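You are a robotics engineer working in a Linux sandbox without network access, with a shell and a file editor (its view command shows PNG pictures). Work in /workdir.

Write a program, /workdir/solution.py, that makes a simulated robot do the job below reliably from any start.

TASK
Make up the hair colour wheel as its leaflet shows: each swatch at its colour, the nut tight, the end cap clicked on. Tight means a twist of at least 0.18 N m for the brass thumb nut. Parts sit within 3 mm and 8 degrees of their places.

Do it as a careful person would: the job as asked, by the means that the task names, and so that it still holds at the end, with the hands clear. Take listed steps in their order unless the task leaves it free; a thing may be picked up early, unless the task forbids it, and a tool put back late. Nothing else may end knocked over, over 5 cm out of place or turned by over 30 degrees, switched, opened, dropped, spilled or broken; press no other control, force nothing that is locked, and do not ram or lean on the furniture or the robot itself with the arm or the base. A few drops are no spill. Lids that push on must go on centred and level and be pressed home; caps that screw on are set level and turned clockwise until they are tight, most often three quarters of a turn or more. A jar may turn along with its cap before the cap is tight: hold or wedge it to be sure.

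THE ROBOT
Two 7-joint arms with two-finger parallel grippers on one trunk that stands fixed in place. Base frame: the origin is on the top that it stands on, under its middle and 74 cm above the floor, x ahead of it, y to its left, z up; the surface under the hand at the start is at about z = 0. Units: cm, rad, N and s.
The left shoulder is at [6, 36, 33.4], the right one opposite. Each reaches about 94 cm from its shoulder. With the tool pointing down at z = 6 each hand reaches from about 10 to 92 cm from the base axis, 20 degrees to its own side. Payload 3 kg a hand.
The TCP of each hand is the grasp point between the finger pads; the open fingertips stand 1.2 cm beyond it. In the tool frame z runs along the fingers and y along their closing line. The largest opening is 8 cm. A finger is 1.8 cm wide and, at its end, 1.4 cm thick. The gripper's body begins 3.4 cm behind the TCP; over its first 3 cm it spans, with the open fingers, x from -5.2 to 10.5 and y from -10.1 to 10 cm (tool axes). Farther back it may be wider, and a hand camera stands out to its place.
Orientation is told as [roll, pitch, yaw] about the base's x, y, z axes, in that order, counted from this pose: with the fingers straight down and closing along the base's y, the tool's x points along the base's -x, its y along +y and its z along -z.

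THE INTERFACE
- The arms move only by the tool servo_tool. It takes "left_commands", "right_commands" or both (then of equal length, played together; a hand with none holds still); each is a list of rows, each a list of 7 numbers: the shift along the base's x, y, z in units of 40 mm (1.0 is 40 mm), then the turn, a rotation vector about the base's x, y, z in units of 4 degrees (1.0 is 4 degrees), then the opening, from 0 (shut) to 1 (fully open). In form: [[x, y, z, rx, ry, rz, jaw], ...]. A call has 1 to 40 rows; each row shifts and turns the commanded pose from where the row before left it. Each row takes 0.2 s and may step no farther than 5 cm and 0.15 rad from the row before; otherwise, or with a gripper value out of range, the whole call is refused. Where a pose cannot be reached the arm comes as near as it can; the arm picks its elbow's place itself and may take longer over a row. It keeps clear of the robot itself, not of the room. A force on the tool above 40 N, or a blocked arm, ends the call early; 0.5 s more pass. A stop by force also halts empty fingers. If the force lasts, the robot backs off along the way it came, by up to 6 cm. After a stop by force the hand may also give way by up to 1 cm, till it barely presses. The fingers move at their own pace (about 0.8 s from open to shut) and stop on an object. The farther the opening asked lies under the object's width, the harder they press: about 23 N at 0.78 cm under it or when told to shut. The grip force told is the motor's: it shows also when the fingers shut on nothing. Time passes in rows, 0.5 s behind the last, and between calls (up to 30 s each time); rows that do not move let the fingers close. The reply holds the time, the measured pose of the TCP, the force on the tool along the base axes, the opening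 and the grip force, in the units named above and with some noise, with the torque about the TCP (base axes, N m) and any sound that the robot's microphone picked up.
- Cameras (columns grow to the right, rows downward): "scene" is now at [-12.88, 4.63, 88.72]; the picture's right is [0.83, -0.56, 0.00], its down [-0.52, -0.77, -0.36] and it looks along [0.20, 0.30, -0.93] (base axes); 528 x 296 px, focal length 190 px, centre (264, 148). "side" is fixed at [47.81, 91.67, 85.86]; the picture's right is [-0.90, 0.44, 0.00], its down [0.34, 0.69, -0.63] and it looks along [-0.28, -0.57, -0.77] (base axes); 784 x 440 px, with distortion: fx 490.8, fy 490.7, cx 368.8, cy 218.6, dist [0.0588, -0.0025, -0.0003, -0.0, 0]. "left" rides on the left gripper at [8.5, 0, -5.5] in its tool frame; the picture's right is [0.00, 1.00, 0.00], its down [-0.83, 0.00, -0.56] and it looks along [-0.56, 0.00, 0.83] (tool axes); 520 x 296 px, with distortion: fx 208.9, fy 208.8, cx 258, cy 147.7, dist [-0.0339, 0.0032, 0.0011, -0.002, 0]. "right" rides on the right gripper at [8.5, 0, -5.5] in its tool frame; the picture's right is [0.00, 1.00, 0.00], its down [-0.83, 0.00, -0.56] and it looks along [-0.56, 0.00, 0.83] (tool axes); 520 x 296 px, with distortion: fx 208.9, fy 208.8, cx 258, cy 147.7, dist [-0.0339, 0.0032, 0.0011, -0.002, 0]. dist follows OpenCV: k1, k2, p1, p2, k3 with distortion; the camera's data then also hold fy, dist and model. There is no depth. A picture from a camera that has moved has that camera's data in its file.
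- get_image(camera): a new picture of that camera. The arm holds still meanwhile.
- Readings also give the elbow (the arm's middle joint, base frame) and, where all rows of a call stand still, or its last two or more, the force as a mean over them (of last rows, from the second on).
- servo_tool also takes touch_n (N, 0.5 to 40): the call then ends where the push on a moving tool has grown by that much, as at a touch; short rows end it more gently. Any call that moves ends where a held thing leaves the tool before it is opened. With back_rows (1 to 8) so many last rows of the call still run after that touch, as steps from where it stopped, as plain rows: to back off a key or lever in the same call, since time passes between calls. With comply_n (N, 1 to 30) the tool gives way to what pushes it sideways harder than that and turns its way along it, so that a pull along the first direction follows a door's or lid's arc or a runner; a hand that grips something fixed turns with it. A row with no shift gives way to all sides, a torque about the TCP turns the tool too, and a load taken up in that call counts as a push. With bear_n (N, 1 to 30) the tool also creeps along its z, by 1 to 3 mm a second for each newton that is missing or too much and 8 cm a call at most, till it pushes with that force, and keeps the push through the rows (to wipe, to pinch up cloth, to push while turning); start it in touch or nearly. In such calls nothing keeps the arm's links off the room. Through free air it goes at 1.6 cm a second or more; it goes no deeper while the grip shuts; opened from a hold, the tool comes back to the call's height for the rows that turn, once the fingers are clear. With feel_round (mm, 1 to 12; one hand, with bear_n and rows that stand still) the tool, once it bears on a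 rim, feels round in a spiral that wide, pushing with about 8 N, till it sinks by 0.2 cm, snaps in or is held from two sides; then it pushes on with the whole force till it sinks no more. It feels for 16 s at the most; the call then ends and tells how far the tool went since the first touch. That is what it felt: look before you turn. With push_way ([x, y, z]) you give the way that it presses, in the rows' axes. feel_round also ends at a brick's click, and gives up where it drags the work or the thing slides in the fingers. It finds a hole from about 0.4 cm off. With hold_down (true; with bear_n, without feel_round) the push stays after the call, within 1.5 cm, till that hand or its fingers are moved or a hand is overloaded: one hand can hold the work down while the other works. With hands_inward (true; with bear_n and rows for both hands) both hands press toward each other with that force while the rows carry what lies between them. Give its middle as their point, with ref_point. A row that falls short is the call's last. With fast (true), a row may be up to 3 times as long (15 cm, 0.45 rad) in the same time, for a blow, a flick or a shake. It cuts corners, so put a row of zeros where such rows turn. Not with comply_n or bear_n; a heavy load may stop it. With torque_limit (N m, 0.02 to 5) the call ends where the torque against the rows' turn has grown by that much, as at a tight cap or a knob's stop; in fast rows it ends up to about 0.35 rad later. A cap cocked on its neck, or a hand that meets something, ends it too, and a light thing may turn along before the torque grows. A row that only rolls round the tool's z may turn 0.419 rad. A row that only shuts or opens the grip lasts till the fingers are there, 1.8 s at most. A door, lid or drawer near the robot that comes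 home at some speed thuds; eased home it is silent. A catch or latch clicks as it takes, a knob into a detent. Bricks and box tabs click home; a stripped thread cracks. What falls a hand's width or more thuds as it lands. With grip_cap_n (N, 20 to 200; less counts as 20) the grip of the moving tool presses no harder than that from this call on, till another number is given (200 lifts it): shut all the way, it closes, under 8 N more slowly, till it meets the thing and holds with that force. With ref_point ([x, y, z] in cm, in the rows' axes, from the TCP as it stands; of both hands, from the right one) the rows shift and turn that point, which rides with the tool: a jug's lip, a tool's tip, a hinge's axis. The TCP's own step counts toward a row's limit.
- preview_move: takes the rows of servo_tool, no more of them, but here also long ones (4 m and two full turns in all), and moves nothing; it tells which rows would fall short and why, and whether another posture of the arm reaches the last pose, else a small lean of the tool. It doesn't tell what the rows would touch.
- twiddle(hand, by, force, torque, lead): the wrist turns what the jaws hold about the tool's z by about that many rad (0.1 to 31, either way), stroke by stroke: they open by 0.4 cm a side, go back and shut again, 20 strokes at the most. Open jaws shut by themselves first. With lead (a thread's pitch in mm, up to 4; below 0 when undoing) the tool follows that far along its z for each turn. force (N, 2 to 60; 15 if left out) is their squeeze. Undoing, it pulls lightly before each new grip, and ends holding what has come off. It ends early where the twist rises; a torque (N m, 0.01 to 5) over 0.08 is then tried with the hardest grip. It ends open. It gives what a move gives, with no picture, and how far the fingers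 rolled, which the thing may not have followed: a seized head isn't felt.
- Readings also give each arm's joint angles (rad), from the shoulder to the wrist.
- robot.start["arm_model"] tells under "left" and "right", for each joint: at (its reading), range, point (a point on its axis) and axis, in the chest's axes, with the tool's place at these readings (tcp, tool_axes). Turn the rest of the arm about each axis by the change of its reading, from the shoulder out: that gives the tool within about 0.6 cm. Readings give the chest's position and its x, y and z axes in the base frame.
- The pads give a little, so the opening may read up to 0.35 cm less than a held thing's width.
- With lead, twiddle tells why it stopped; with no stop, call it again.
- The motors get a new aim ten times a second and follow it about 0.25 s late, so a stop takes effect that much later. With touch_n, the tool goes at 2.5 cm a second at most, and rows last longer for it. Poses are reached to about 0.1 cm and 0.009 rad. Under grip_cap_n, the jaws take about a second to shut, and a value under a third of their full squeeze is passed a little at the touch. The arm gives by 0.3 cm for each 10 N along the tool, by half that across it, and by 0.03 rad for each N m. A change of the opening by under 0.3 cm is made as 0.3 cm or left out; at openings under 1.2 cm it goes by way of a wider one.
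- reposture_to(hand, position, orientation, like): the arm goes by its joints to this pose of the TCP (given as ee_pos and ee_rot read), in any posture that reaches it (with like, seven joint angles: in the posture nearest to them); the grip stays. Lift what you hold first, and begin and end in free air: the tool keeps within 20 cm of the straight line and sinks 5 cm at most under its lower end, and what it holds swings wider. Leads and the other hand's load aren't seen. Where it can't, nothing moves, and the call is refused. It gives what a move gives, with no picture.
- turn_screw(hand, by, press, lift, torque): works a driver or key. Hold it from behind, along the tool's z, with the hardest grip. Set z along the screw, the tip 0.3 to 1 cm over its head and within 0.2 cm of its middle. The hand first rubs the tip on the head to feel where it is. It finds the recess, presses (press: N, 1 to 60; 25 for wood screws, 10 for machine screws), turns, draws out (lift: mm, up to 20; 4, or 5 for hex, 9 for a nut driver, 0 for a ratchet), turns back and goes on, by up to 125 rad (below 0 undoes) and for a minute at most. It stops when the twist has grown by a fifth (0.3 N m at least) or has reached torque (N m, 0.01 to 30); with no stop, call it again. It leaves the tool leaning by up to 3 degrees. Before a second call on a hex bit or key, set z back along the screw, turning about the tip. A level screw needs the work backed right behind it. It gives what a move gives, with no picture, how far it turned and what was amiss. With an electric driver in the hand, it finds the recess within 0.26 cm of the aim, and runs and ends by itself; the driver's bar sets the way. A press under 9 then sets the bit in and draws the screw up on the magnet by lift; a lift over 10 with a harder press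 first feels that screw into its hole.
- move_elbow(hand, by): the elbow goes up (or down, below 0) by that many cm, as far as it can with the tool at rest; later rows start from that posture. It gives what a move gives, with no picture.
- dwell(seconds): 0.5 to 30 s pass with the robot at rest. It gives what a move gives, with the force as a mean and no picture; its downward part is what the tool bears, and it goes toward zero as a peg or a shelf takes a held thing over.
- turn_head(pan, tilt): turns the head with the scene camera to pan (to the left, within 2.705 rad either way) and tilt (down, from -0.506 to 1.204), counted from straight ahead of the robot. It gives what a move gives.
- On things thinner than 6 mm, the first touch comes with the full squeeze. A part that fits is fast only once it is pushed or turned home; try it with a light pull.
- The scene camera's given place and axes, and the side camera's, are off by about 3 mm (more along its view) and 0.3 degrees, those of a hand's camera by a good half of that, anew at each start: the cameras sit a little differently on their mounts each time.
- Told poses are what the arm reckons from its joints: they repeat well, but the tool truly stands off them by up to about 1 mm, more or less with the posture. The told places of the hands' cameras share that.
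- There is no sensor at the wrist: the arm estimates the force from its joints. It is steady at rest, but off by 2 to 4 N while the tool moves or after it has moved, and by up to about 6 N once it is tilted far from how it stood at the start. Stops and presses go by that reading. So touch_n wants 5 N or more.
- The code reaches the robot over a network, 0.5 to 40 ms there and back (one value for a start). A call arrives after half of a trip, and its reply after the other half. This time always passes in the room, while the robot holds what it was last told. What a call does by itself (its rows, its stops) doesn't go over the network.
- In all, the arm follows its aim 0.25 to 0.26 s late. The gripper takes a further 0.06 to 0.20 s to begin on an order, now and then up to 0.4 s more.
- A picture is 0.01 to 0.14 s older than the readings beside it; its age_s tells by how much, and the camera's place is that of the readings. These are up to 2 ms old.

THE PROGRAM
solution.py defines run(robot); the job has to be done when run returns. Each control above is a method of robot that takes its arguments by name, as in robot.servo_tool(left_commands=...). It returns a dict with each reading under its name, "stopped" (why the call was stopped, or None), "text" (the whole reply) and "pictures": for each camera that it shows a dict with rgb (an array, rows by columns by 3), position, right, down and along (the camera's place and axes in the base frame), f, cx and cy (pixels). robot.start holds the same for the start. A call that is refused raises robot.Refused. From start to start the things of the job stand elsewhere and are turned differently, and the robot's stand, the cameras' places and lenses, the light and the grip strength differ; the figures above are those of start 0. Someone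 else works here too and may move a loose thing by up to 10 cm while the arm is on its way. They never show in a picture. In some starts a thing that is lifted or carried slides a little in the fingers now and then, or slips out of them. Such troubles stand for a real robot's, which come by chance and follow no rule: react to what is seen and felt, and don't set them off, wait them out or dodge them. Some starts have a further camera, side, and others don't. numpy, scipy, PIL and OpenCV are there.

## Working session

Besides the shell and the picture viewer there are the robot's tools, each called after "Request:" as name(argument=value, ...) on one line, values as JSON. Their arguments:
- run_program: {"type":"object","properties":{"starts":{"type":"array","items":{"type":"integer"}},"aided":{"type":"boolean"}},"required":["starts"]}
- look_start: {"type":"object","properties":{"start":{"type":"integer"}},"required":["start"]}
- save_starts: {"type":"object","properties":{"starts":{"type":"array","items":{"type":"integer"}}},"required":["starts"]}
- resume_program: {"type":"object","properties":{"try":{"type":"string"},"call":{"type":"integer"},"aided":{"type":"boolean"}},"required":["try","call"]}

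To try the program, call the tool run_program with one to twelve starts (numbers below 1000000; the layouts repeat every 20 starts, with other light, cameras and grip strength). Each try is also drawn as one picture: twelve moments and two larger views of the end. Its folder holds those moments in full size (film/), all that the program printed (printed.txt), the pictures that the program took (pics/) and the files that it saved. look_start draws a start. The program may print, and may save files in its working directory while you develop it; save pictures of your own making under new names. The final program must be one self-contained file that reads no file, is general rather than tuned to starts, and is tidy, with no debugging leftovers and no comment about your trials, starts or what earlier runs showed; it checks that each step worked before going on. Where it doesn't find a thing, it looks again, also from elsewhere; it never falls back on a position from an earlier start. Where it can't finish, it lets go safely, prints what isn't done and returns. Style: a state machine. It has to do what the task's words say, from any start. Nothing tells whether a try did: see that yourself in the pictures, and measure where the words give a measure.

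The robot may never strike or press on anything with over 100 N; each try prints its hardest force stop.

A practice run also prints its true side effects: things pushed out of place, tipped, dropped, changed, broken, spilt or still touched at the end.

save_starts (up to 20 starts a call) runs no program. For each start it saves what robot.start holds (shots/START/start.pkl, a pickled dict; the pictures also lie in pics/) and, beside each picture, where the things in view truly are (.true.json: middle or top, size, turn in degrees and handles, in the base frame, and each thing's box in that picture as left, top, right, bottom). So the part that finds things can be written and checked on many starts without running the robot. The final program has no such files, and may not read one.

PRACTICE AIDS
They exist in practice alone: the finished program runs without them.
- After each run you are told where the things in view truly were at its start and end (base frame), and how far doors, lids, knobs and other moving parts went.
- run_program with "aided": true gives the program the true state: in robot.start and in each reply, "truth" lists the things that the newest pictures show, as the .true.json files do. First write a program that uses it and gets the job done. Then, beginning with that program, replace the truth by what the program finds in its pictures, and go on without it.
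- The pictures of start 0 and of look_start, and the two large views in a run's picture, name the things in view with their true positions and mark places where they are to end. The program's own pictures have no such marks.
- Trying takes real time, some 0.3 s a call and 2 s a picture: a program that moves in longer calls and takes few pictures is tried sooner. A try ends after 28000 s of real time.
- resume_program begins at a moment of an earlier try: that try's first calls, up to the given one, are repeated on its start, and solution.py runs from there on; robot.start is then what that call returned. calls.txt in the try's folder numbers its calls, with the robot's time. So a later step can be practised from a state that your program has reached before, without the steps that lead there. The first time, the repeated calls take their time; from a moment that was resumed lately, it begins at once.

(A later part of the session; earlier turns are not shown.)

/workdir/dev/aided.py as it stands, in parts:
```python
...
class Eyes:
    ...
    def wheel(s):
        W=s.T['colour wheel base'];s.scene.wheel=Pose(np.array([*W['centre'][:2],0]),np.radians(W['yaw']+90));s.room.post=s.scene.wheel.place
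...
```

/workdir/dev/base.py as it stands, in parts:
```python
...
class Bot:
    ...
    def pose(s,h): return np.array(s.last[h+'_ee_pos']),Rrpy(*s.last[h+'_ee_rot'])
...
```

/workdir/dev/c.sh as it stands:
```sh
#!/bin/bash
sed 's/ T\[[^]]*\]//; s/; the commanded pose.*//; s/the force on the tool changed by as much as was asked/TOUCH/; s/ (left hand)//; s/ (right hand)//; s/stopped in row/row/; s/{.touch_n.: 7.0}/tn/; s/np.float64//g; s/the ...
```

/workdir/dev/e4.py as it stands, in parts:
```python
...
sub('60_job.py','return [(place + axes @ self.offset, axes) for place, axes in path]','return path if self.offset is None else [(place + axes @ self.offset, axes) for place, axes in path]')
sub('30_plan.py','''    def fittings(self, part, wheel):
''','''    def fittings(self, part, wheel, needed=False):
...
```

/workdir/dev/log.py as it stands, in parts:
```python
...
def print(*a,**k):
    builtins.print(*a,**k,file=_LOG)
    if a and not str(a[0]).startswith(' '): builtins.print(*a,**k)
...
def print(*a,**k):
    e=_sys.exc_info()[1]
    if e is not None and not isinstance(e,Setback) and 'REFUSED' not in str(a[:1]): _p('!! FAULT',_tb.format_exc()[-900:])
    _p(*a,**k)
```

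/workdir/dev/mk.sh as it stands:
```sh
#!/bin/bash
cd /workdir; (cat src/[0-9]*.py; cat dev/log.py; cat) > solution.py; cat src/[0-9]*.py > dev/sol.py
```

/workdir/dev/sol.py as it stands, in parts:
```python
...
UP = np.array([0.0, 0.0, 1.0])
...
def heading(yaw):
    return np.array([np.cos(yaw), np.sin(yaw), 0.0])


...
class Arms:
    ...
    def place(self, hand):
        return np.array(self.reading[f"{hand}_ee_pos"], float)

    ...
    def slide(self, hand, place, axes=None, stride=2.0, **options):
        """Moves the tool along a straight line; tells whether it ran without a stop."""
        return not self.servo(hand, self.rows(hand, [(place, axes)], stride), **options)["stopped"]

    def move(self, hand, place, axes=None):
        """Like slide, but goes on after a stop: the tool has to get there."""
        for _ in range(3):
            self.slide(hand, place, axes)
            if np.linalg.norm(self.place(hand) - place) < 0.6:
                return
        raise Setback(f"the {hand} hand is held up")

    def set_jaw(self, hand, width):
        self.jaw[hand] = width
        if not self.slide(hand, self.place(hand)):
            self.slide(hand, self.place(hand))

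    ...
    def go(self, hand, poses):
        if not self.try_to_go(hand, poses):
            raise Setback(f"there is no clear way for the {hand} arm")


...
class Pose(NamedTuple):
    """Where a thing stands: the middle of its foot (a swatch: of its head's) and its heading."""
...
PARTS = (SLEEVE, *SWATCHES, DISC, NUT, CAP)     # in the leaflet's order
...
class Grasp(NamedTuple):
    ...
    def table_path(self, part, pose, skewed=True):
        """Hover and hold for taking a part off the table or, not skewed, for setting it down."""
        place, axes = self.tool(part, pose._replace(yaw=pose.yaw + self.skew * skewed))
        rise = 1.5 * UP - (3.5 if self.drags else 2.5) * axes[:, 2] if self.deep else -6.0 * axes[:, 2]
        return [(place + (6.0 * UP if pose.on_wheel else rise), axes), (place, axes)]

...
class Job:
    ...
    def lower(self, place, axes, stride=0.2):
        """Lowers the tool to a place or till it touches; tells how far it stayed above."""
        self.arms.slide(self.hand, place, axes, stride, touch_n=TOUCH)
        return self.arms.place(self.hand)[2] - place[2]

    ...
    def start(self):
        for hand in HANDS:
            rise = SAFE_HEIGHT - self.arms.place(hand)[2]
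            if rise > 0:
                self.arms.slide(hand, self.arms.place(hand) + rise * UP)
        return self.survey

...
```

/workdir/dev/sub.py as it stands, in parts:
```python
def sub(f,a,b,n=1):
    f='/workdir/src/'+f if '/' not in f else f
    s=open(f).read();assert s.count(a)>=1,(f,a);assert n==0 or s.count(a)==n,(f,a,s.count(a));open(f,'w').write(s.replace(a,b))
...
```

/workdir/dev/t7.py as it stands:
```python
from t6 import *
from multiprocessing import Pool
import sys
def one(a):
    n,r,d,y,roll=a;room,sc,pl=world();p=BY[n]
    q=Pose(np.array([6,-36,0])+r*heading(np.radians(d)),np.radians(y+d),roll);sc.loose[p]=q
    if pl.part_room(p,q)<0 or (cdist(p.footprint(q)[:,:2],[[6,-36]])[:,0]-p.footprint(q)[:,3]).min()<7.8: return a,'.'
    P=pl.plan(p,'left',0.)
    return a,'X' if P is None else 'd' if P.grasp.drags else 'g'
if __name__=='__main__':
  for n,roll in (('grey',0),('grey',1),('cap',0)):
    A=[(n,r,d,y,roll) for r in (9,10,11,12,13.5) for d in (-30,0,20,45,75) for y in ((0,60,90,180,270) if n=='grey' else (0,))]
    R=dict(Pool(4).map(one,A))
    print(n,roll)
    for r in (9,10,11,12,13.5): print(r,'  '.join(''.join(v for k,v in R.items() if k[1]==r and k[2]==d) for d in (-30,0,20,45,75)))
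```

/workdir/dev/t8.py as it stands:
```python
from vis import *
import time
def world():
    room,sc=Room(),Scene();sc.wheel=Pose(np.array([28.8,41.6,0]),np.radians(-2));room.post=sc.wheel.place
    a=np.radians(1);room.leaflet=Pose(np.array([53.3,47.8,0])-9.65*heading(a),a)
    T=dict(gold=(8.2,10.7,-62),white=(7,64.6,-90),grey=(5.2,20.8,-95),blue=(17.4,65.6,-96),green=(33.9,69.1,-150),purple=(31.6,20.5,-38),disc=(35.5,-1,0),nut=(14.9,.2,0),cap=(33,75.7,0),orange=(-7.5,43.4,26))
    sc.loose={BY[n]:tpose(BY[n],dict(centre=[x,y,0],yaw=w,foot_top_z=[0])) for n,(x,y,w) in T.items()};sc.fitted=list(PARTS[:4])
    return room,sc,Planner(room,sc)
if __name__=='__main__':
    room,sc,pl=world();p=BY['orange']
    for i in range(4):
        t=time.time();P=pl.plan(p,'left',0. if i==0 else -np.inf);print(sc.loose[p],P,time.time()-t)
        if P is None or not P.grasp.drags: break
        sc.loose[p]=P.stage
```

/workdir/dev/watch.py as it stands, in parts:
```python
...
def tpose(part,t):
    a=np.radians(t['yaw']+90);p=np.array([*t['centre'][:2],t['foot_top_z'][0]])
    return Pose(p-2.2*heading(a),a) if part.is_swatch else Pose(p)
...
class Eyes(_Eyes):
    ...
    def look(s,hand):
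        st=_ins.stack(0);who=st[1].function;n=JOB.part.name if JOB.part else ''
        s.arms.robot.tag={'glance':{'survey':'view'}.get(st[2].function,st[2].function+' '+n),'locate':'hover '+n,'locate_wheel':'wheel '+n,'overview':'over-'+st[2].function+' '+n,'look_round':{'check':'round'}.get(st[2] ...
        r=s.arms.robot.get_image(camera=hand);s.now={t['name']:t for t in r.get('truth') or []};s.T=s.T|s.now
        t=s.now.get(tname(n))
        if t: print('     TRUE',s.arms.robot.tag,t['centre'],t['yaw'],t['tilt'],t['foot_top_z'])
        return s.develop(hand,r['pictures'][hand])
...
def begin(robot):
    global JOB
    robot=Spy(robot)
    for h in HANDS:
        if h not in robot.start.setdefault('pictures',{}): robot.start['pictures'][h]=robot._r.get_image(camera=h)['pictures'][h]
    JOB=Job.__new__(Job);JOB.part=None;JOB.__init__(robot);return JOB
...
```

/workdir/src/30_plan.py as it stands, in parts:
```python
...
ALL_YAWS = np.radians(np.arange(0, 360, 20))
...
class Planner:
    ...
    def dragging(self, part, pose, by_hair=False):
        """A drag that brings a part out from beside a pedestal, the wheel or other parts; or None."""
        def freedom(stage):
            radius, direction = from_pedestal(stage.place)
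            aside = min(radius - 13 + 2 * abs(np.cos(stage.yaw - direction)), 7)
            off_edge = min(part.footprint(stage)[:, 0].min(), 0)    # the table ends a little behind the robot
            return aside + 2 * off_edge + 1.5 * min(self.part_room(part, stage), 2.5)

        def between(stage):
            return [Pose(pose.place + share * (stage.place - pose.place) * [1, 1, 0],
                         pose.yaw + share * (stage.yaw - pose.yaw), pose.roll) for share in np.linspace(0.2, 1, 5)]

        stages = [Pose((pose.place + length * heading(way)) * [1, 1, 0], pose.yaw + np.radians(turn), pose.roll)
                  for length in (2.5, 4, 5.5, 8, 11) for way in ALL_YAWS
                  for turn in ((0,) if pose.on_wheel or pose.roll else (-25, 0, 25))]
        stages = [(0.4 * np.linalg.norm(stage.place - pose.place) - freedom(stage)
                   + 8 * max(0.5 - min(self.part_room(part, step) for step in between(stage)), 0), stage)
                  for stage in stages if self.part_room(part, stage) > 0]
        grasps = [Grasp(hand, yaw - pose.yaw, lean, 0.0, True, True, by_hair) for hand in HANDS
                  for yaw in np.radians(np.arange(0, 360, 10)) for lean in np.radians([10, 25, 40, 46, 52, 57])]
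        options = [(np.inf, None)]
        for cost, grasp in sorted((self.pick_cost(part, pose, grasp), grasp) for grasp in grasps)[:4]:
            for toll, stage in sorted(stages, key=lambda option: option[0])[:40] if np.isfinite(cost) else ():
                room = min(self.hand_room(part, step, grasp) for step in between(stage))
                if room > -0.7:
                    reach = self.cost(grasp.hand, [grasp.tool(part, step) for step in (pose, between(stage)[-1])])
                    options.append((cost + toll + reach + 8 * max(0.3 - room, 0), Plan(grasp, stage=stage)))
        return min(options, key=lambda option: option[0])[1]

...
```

```bash
cd /workdir; sed -n 1,75p runs/058_start222/log.txt | dev/c.sh | cut -c1-170 | sed -n 8,75p
```

```text
Plan(grasp=Grasp(hand='left', turn=(-0.8901179185171082), lean=(0.8028514559173916), skew=0.0, deep=True, drags=True, by_hair=True), spin=0.0, stage=Pose(place=array([ 5.
  #6 t301.3 servo l  p[28.83,46.52,16.17] r[0.0,0.485,1.572] F[-0.5,2.1,-3.4] g0.0 
  #7 t304.0 repos l  p[-6.22,53.75,6.23] r[-0.004,0.803,2.094] F[-0.5,1.4,-0.8] g0.0 dq 0.03 
     PLAN orange left [-51.  46.   0.] drag [ 5.3 55.7  0. ] room 4.53
  #8 pic left hover orange
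     TRUE hover orange [-3.0, 50.9, 0.8] 81.0 1 [0.0, 1.6]
     SEE 8 orange n1 r0 [-0.8 50.5  0. ] f0.68 e0.1,0.0 t1
  #10 t306.5 servo l tn p[-5.18,52.08,3.27] r[0.0,0.803,2.11] F[1.4,1.2,-0.5] g0.0 
  #11 t309.6 servo l tn p[-5.01,51.69,2.36] r[-0.002,0.803,2.119] F[-0.9,0.6,0.6] g0.0 row 13: TOUCH
  #12 t311.2 servo l {'bear_n': 6,'push_way': [-0.0,-0.0,-1.0]} p[-4.38,52.18,2.32] r[0.0,0.803,2.12] F[-1.8,1.1,-1.4] g0.0 row 6: LIMIT 40 N (the readings are from after
  #13 t312.7 servo l  p[-0.11,59.0,6.2] r[0.007,0.804,2.098] F[-0.6,0.3,-0.9] g0.0 
  #14 t315.4 repos l  p[-11.03,71.24,12.7] r[0.405,0.166,1.021] F[-1.5,0.4,-2.2] g0.0 dq 0.18 
  #15 t318.1 repos l  p[4.26,55.86,7.76] r[0.002,-0.002,-0.702] F[-2.2,2.2,-0.8] g0.0 dq 0.08 
  #16 t319.4 servo l  p[4.25,55.91,7.78] r[0.002,-0.002,-0.702] F[-2.0,2.0,-0.8] g7.94 
  #17 pic left examine orange
     TRUE examine orange [-2.5, 51.0, 0.8] 80.0 1 [0.0, 1.6]
  #18 t322.6 repos l  p[7.11,58.53,8.65] r[-0.033,0.051,-2.562] F[-0.7,0.3,0.4] g7.94 dq 0.04 
  #19 t325.2 repos l  p[4.17,55.92,7.85] r[0.0,-0.002,2.442] F[-0.9,0.9,0.1] g7.94 dq 0.19 
  #20 pic left examine orange
     TRUE examine orange [-2.5, 51.0, 0.8] 80.0 1 [0.0, 1.6]
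  #21 t327.1 repos l  p[3.23,61.5,8.71] r[-0.056,0.002,-2.873] F[-0.8,1.1,-0.3] g7.94 dq 0.02 
  #22 t329.0 repos l  p[4.23,55.88,7.76] r[0.002,-0.002,-2.094] F[-0.9,0.6,-0.6] g7.94 dq 0.05 
  #23 pic left examine orange
     TRUE examine orange [-2.5, 51.0, 0.8] 80.0 1 [0.0, 1.6]
!! see 23 orange n3 r1 [-0.4 51.   0. ] f0.19 e4.1,0.2 t1 WRONG
orange: it is not where it seemed to be
  #25 t330.6 servo l  p[4.23,55.88,7.76] r[0.002,-0.002,-2.096] F[-1.0,1.0,-0.7] g7.94 
  #26 t333.8 repos l  p[15.14,71.57,21.36] r[0.344,0.395,0.04] F[-2.1,0.6,0.5] g7.94 dq 0.04 
  #27 t337.1 repos l  p[28.72,46.42,16.16] r[0.002,0.488,1.573] F[-1.8,1.2,-0.4] g7.94 dq 0.08 
  #28 pic left over-search orange
     TRUE over-search orange [-2.5, 51.0, 0.8] 80.0 1 [0.0, 1.6]
     SITS 28 orange False [-0.41 -0.21  0.  ] 0.05
  #29 t340.4 repos l  p[15.99,60.91,23.12] r[0.0,0.492,1.572] F[-0.2,-0.2,-1.3] g7.94 dq 0.04 
  #30 pic left search orange
     TRUE search orange [-2.5, 51.0, 0.8] 80.0 1 [0.0, 1.6]
  #31 t341.4 repos l  p[16.03,55.52,23.12] r[0.002,0.491,1.572] F[-1.9,2.1,-1.5] g7.94 dq 0.01 
  #32 pic left search orange
     TRUE search orange [-2.5, 51.0, 0.8] 80.0 1 [0.0, 1.6]
  #33 t345.3 repos l  p[-3.64,54.94,6.02] r[0.0,0.702,2.093] F[-0.7,1.7,-0.2] g7.94 dq 0.05 
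  #34 pic left examine orange
     TRUE examine orange [-2.5, 51.0, 0.8] 80.0 1 [0.0, 1.6]
  #35 t348.1 repos l  p[13.14,75.9,10.16] r[-0.325,0.272,1.377] F[-0.7,1.4,-1.1] g7.94 dq 0.01 
  #36 t350.8 repos l  p[-3.75,81.9,31.97] r[0.548,-0.304,0.981] F[-1.1,1.9,-0.2] g7.94 dq 0.02 
  #37 t352.8 repos l  p[2.7,53.83,5.97] r[0.0,0.7,0.697] F[-0.3,0.7,0.0] g7.94 dq 0.06 
  #38 pic left examine orange
     TRUE examine orange [-2.5, 51.0, 0.8] 80.0 1 [0.0, 1.6]
  #39 t355.4 repos l  p[-2.08,67.57,10.2] r[0.119,0.147,1.677] F[-0.7,1.3,-1.3] g7.94 dq 0.05 
  #40 t357.3 repos l  p[-5.77,52.24,5.9] r[-0.002,0.701,2.793] F[-1.0,3.4,-0.3] g7.94 dq 0.06 
  #41 pic left examine orange
     TRUE examine orange [-2.5, 51.0, 0.8] 80.0 1 [0.0, 1.6]
     SEE 41 orange n3 r0 [-0.3 50.6  0. ] f0.68 e0.1,0.0 t1
  #42 t360.1 servo l  p[-5.76,52.26,5.89] r[-0.002,0.701,2.791] F[-1.0,3.4,-0.1] g5.08 
  #43 t362.0 repos l  p[-1.94,52.37,5.04] r[0.007,0.785,2.323] F[-0.8,0.8,-0.6] g5.08 dq 0.06 
     PLAN orange left [  0.  45. -38.] fetch [29.  62.5  0. ] room 3.01
  #44 pic left hover orange
     TRUE hover orange [-2.5, 51.0, 0.8] 80.0 1 [0.0, 1.6]
     SEE 44 orange n1 r0 [-0.3 50.6  0. ] f0.72 e0.0,0.0 t1
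  #46 t363.4 servo l tn p[-1.4,51.85,3.33] r[-0.003,0.791,2.314] F[-1.8,1.5,0.3] g5.08 
  #47 t365.5 servo l tn p[-0.71,51.13,1.77] r[-0.011,0.783,2.31] F[-0.1,1.5,0.4] g5.08 
  #48 t366.8 servo l  p[-0.71,51.11,1.78] r[0.002,0.778,2.319] F[-0.1,0.9,0.8] g1.44 
  #49 t367.7 servo l  p[-1.98,52.35,4.98] r[-0.002,0.787,2.307] F[-0.7,0.4,-1.4] g1.44 
  #50 t369.8 repos l  p[5.57,84.63,16.5] r[0.044,0.419,1.726] F[-0.6,0.7,-0.3] g1.44 dq 0.03 
  #51 t372.0 repos l  p[30.81,63.99,5.01] r[0.0,0.789,0.7] F[-2.0,2.3,-1.1] g1.44 dq 0.00 
  #53 t374.1 servo l tn p[29.38,62.94,2.7] r[-0.003,0.78,0.696] F[-1.3,0.2,-1.6] g1.44 
  #54 t376.4 servo l tn p[29.44,62.92,1.75] r[0.002,0.787,0.7] F[-1.4,0.0,0.9] g1.44 
  #55 t377.3 servo l  p[29.44,62.92,1.74] r[0.002,0.787,0.7] F[-1.8,0.0,-0.7] g2.34 
  #56 t378.2 servo l  p[30.9,64.05,5.04] r[0.002,0.787,0.7] F[-2.2,2.0,-2.1] g2.34 
  #57 t380.2 repos l  p[28.09,78.13,10.72] r[-0.009,0.089,0.457] F[-0.1,0.8,-1.2] g2.34 dq 0.04 
```

```bash
cd /workdir/dev; cat > x6.py <<'E'
def run(robot):
    robot.start.update({k:v for k,v in robot.servo_tool(left_commands=[[0,0,0,0,0,0,1]]).items() if k!='pictures'});J=begin(robot);J.hand='left'
    J.scene.wheel=Pose(np.array([28.8,41.6,0]),np.radians(-2));J.room.post=J.scene.wheel.place
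    a=np.radians(1);J.room.leaflet=Pose(np.array([53.3,47.8,0])-9.65*heading(a),a)
    B={p.name:p for p in PARTS};p=J.part=B['orange'];A=J.arms
    for way,mode in ((-50,'fix'),(0,'bear'),(-60,'bear'),(-120,'fix')):
        J.eyes.look('left');q=tpose(p,J.eyes.T['orange hair swatch']);print('at',q)
        g=Grasp('left',np.radians(120)-q.yaw,np.radians(50),0,True,True,True)
        A.set_jaw('left',0);A.go('left',g.table_path(p,q))
        (above,_),(place,axes)=g.table_path(p,q);end=place+3*heading(q.yaw+np.radians(way))
        J.lower((above+3*place)/4,axes,.4);h=J.lower(place-.4*UP,axes,.1)-.4
        if mode=='fix': A.slide('left',end+(h-.2)*UP,axes,.3,touch_n=20)
        else: A.slide('left',end+h*UP,axes,.25,bear_n=6,push_way=(-UP).tolist())
        print(way,mode,round(h,2),(end-place).round(1),(A.place('left')-place).round(1),A.reading['stopped'],A.reading['left_force'])
        A.move('left',A.place('left')+above-place)
    J.eyes.look('left');q=tpose(p,J.eyes.T['orange hair swatch']);print('at',q)
E
cat watch.py x6.py | ./mk.sh
```

```text
(no output)
```

Request:
resume_program(try="054_start222", call=165, aided=true)

```text
start 222: the program ran to its end; ended at 339 s after 32 calls; force stops 0; side effects: none; picture: runs/059_start222/film.png
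truly, at the start (base frame, cm): colour wheel base middle [25.8, 40.8, 3.6], turned -95.0 degrees; black hair swatch middle [19.7, 22.1, 0.8], turned -130.0 degrees; brown hair swatch middle [21.1, 60.4, 0.8], turned 99.0 degrees; red hair swatch middle [30.5, 12.9, 0.8], turned -102.0 degrees; orange hair swatch middle [-3.0, 50.9, 0.8], turned 81.0 degrees; gold hair swatch middle [8.2, 10.7, 0.8], turned -62.0 degrees; white hair swatch middle [7.0, 64.6, 0.8], turned -90.0 degrees; grey hair swatch middle [5.2, 20.8, 0.8], turned -95.0 degrees; blue hair swatch middle [17.4, 65.6, 0.8], turned -96.0 degrees; green hair swatch middle [33.9, 69.1, 0.8], turned -150.0 degrees; purple hair swatch middle [31.6, 20.5, 0.8], turned -38.0 degrees; spacer sleeve middle [28.3, 85.8, 0.8], turned -125.0 degrees; clamp disc middle [35.5, -1.0, 0.8], turned 134.0 degrees; brass thumb nut middle [14.9, 0.2, 0.7], turned -178.0 degrees; pink end cap middle [33.0, 75.7, 0.9], turned -2.0 degrees; wheel leaflet middle [53.3, 47.8, 13.3], turned -89.0 degrees
truly, at the end (base frame, cm): colour wheel base middle [28.8, 41.6, 3.6], turned -92.0 degrees; black hair swatch middle [36.4, 41.3, 2.4], turned -93.0 degrees; brown hair swatch middle [34.8, 36.9, 2.4], turned -128.0 degrees; red hair swatch middle [30.9, 34.1, 2.4], turned -164.0 degrees; orange hair swatch middle [-3.7, 51.3, 0.8], turned 49.0 degrees; gold hair swatch middle [8.2, 10.7, 0.8], turned -62.0 degrees; white hair swatch middle [7.0, 64.6, 0.8], turned -90.0 degrees; grey hair swatch middle [5.2, 20.8, 0.8], turned -95.0 degrees; blue hair swatch middle [17.4, 65.6, 0.8], turned -96.0 degrees; green hair swatch middle [33.9, 69.1, 0.8], turned -150.0 degrees; purple hair swatch middle [39.1, 15.7, 0.8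], turned 8.0 degrees; spacer sleeve middle [28.8, 41.6, 2.4], turned -103.0 degrees; clamp disc middle [35.5, -1.0, 0.8], turned 134.0 degrees; brass thumb nut middle [14.9, 0.2, 0.7], turned -178.0 degrees; pink end cap middle [33.0, 75.7, 0.9], turned -2.0 degrees; thumb handle middle [16.2, -78.9, 0.8], turned 0.0 degrees
at Pose(place=array([-0.82708565, 50.55584418,  0.        ]), yaw=np.float64(2.9845130209103035), roll=0)
-50 fix 0.03 [-1.5  2.6  0. ] [-1.5  2.5 -0.2] None [-0.5, 0.9, -1.1]
at Pose(place=array([-0.82708565, 50.45584418,  0.        ]), yaw=np.float64(2.9845130209103035), roll=0)
0 bear 0.03 [-3.   0.5  0. ] [-2.9  0.5 -0.2] None [4.7, 1.4, 7.4]
at Pose(place=array([-4.03429419, 48.73417762,  0.        ]), yaw=np.float64(2.5830872929516078), roll=0)
-60 bear -0.03 [0.1 3.  0. ] [ 0.1  2.9 -0.8] None [-1.4, 0.3, 0.8]
at Pose(place=array([-3.95492475, 49.20179412,  0.        ]), yaw=np.float64(2.5656340004316642), roll=0)
-120 fix -0.03 [2.7 1.4 0. ] [ 2.6  1.4 -0.1] None [-6.2, 0.0, 7.2]
at Pose(place=array([-2.03963892, 49.85667014,  0.        ]), yaw=np.float64(2.426007660272118), roll=0)
```

```bash
cd /workdir/dev; python - <<'E'
from sub import *
sub('30_plan.py','''        stages = [Pose((pose.place + length * heading(way)) * [1, 1, 0], pose.yaw + np.radians(turn), pose.roll)
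                  for length in (2.5, 4, 5.5, 8, 11) for way in ALL_YAWS
                  for turn in ((0,) if pose.on_wheel or pose.roll else (-25, 0, 25))]
''','''        ways = pose.yaw + np.radians([-15, 0, 15]) if by_hair else ALL_YAWS     # hair can only be pulled lengthwise
        stages = [Pose((pose.place + length * heading(way)) * [1, 1, 0], pose.yaw + np.radians(turn), pose.roll)
                  for length in (2.5, 4, 5.5, 8, 11) for way in ways
                  for turn in ((0,) if pose.on_wheel or pose.roll or by_hair else (-25, 0, 25))]
''')
E
./mk.sh < watch.py; timeout 300 python t8.py; timeout 900 python t7.py
```

```text
Pose(place=array([-6.536, 41.423,  0.   ]), yaw=np.float64(2.0245819323134224), roll=0) Plan(grasp=Grasp(hand='left', turn=np.float64(0.06981317007977283), lean=np.float64(0.9075712110370514), skew=0.0, deep=True, drags=True, by_hair=True), spin=0.0, stage=Pose(place=array([-7.013, 43.877,  0.   ]), yaw=np.float64(2.0245819323134224), roll=0), release=None) 2.10564923286438
Pose(place=array([-7.013, 43.877,  0.   ]), yaw=np.float64(2.0245819323134224), roll=0) Plan(grasp=Grasp(hand='left', turn=np.float64(0.06981317007977283), lean=np.float64(0.9075712110370514), skew=0.0, deep=True, drags=True, by_hair=True), spin=0.0, stage=Pose(place=array([-7.776, 47.803,  0.   ]), yaw=np.float64(2.0245819323134224), roll=0), release=None) 3.0737144947052
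Pose(place=array([-7.776, 47.803,  0.   ]), yaw=np.float64(2.0245819323134224), roll=0) Plan(grasp=Grasp(hand='left', turn=np.float64(0.0), lean=np.float64(0.7853981633974483), skew=np.float64(0.0), deep=True, drags=False, by_hair=False), spin=0.0, stage=Pose(place=array([29. , 62.6,  0. ]), yaw=np.float64(0.6981317007977318), roll=0), release=None) 1.3663971424102783
grey 0
9 .dX.X  .XX.X  .XX.X  .XX.X  .XX.X
10 ddd.d  ddX.X  ddX.X  ddX.X  ddX.X
11 ddd.d  ddd.d  ddd.d  ddd.d  ddd.d
12 gdd.d  gdd.d  gdd.d  ddd.d  ddd.d
13.5 ggg.g  ggd.d  ggd.d  ggd.d  ggd.d
grey 1
9 .XX.X  .XX.X  .XX.X  .XX.X  .XX.X
10 ddd.d  XXX.X  XXX.X  XXX.X  XXX.X
11 ddd.d  ddd.d  ddd.d  ddd.d  ddd.d
12 gdd.d  gdd.d  gdd.d  ddd.d  ddd.d
13.5 ggg.g  ggd.d  ggd.d  dgd.d  ggd.d
cap 0
9 X  X  X  X  X
10 d  X  X  X  X
11 d  d  d  d  d
12 g  g  g  g  d
13.5 g  g  g  g  g
```

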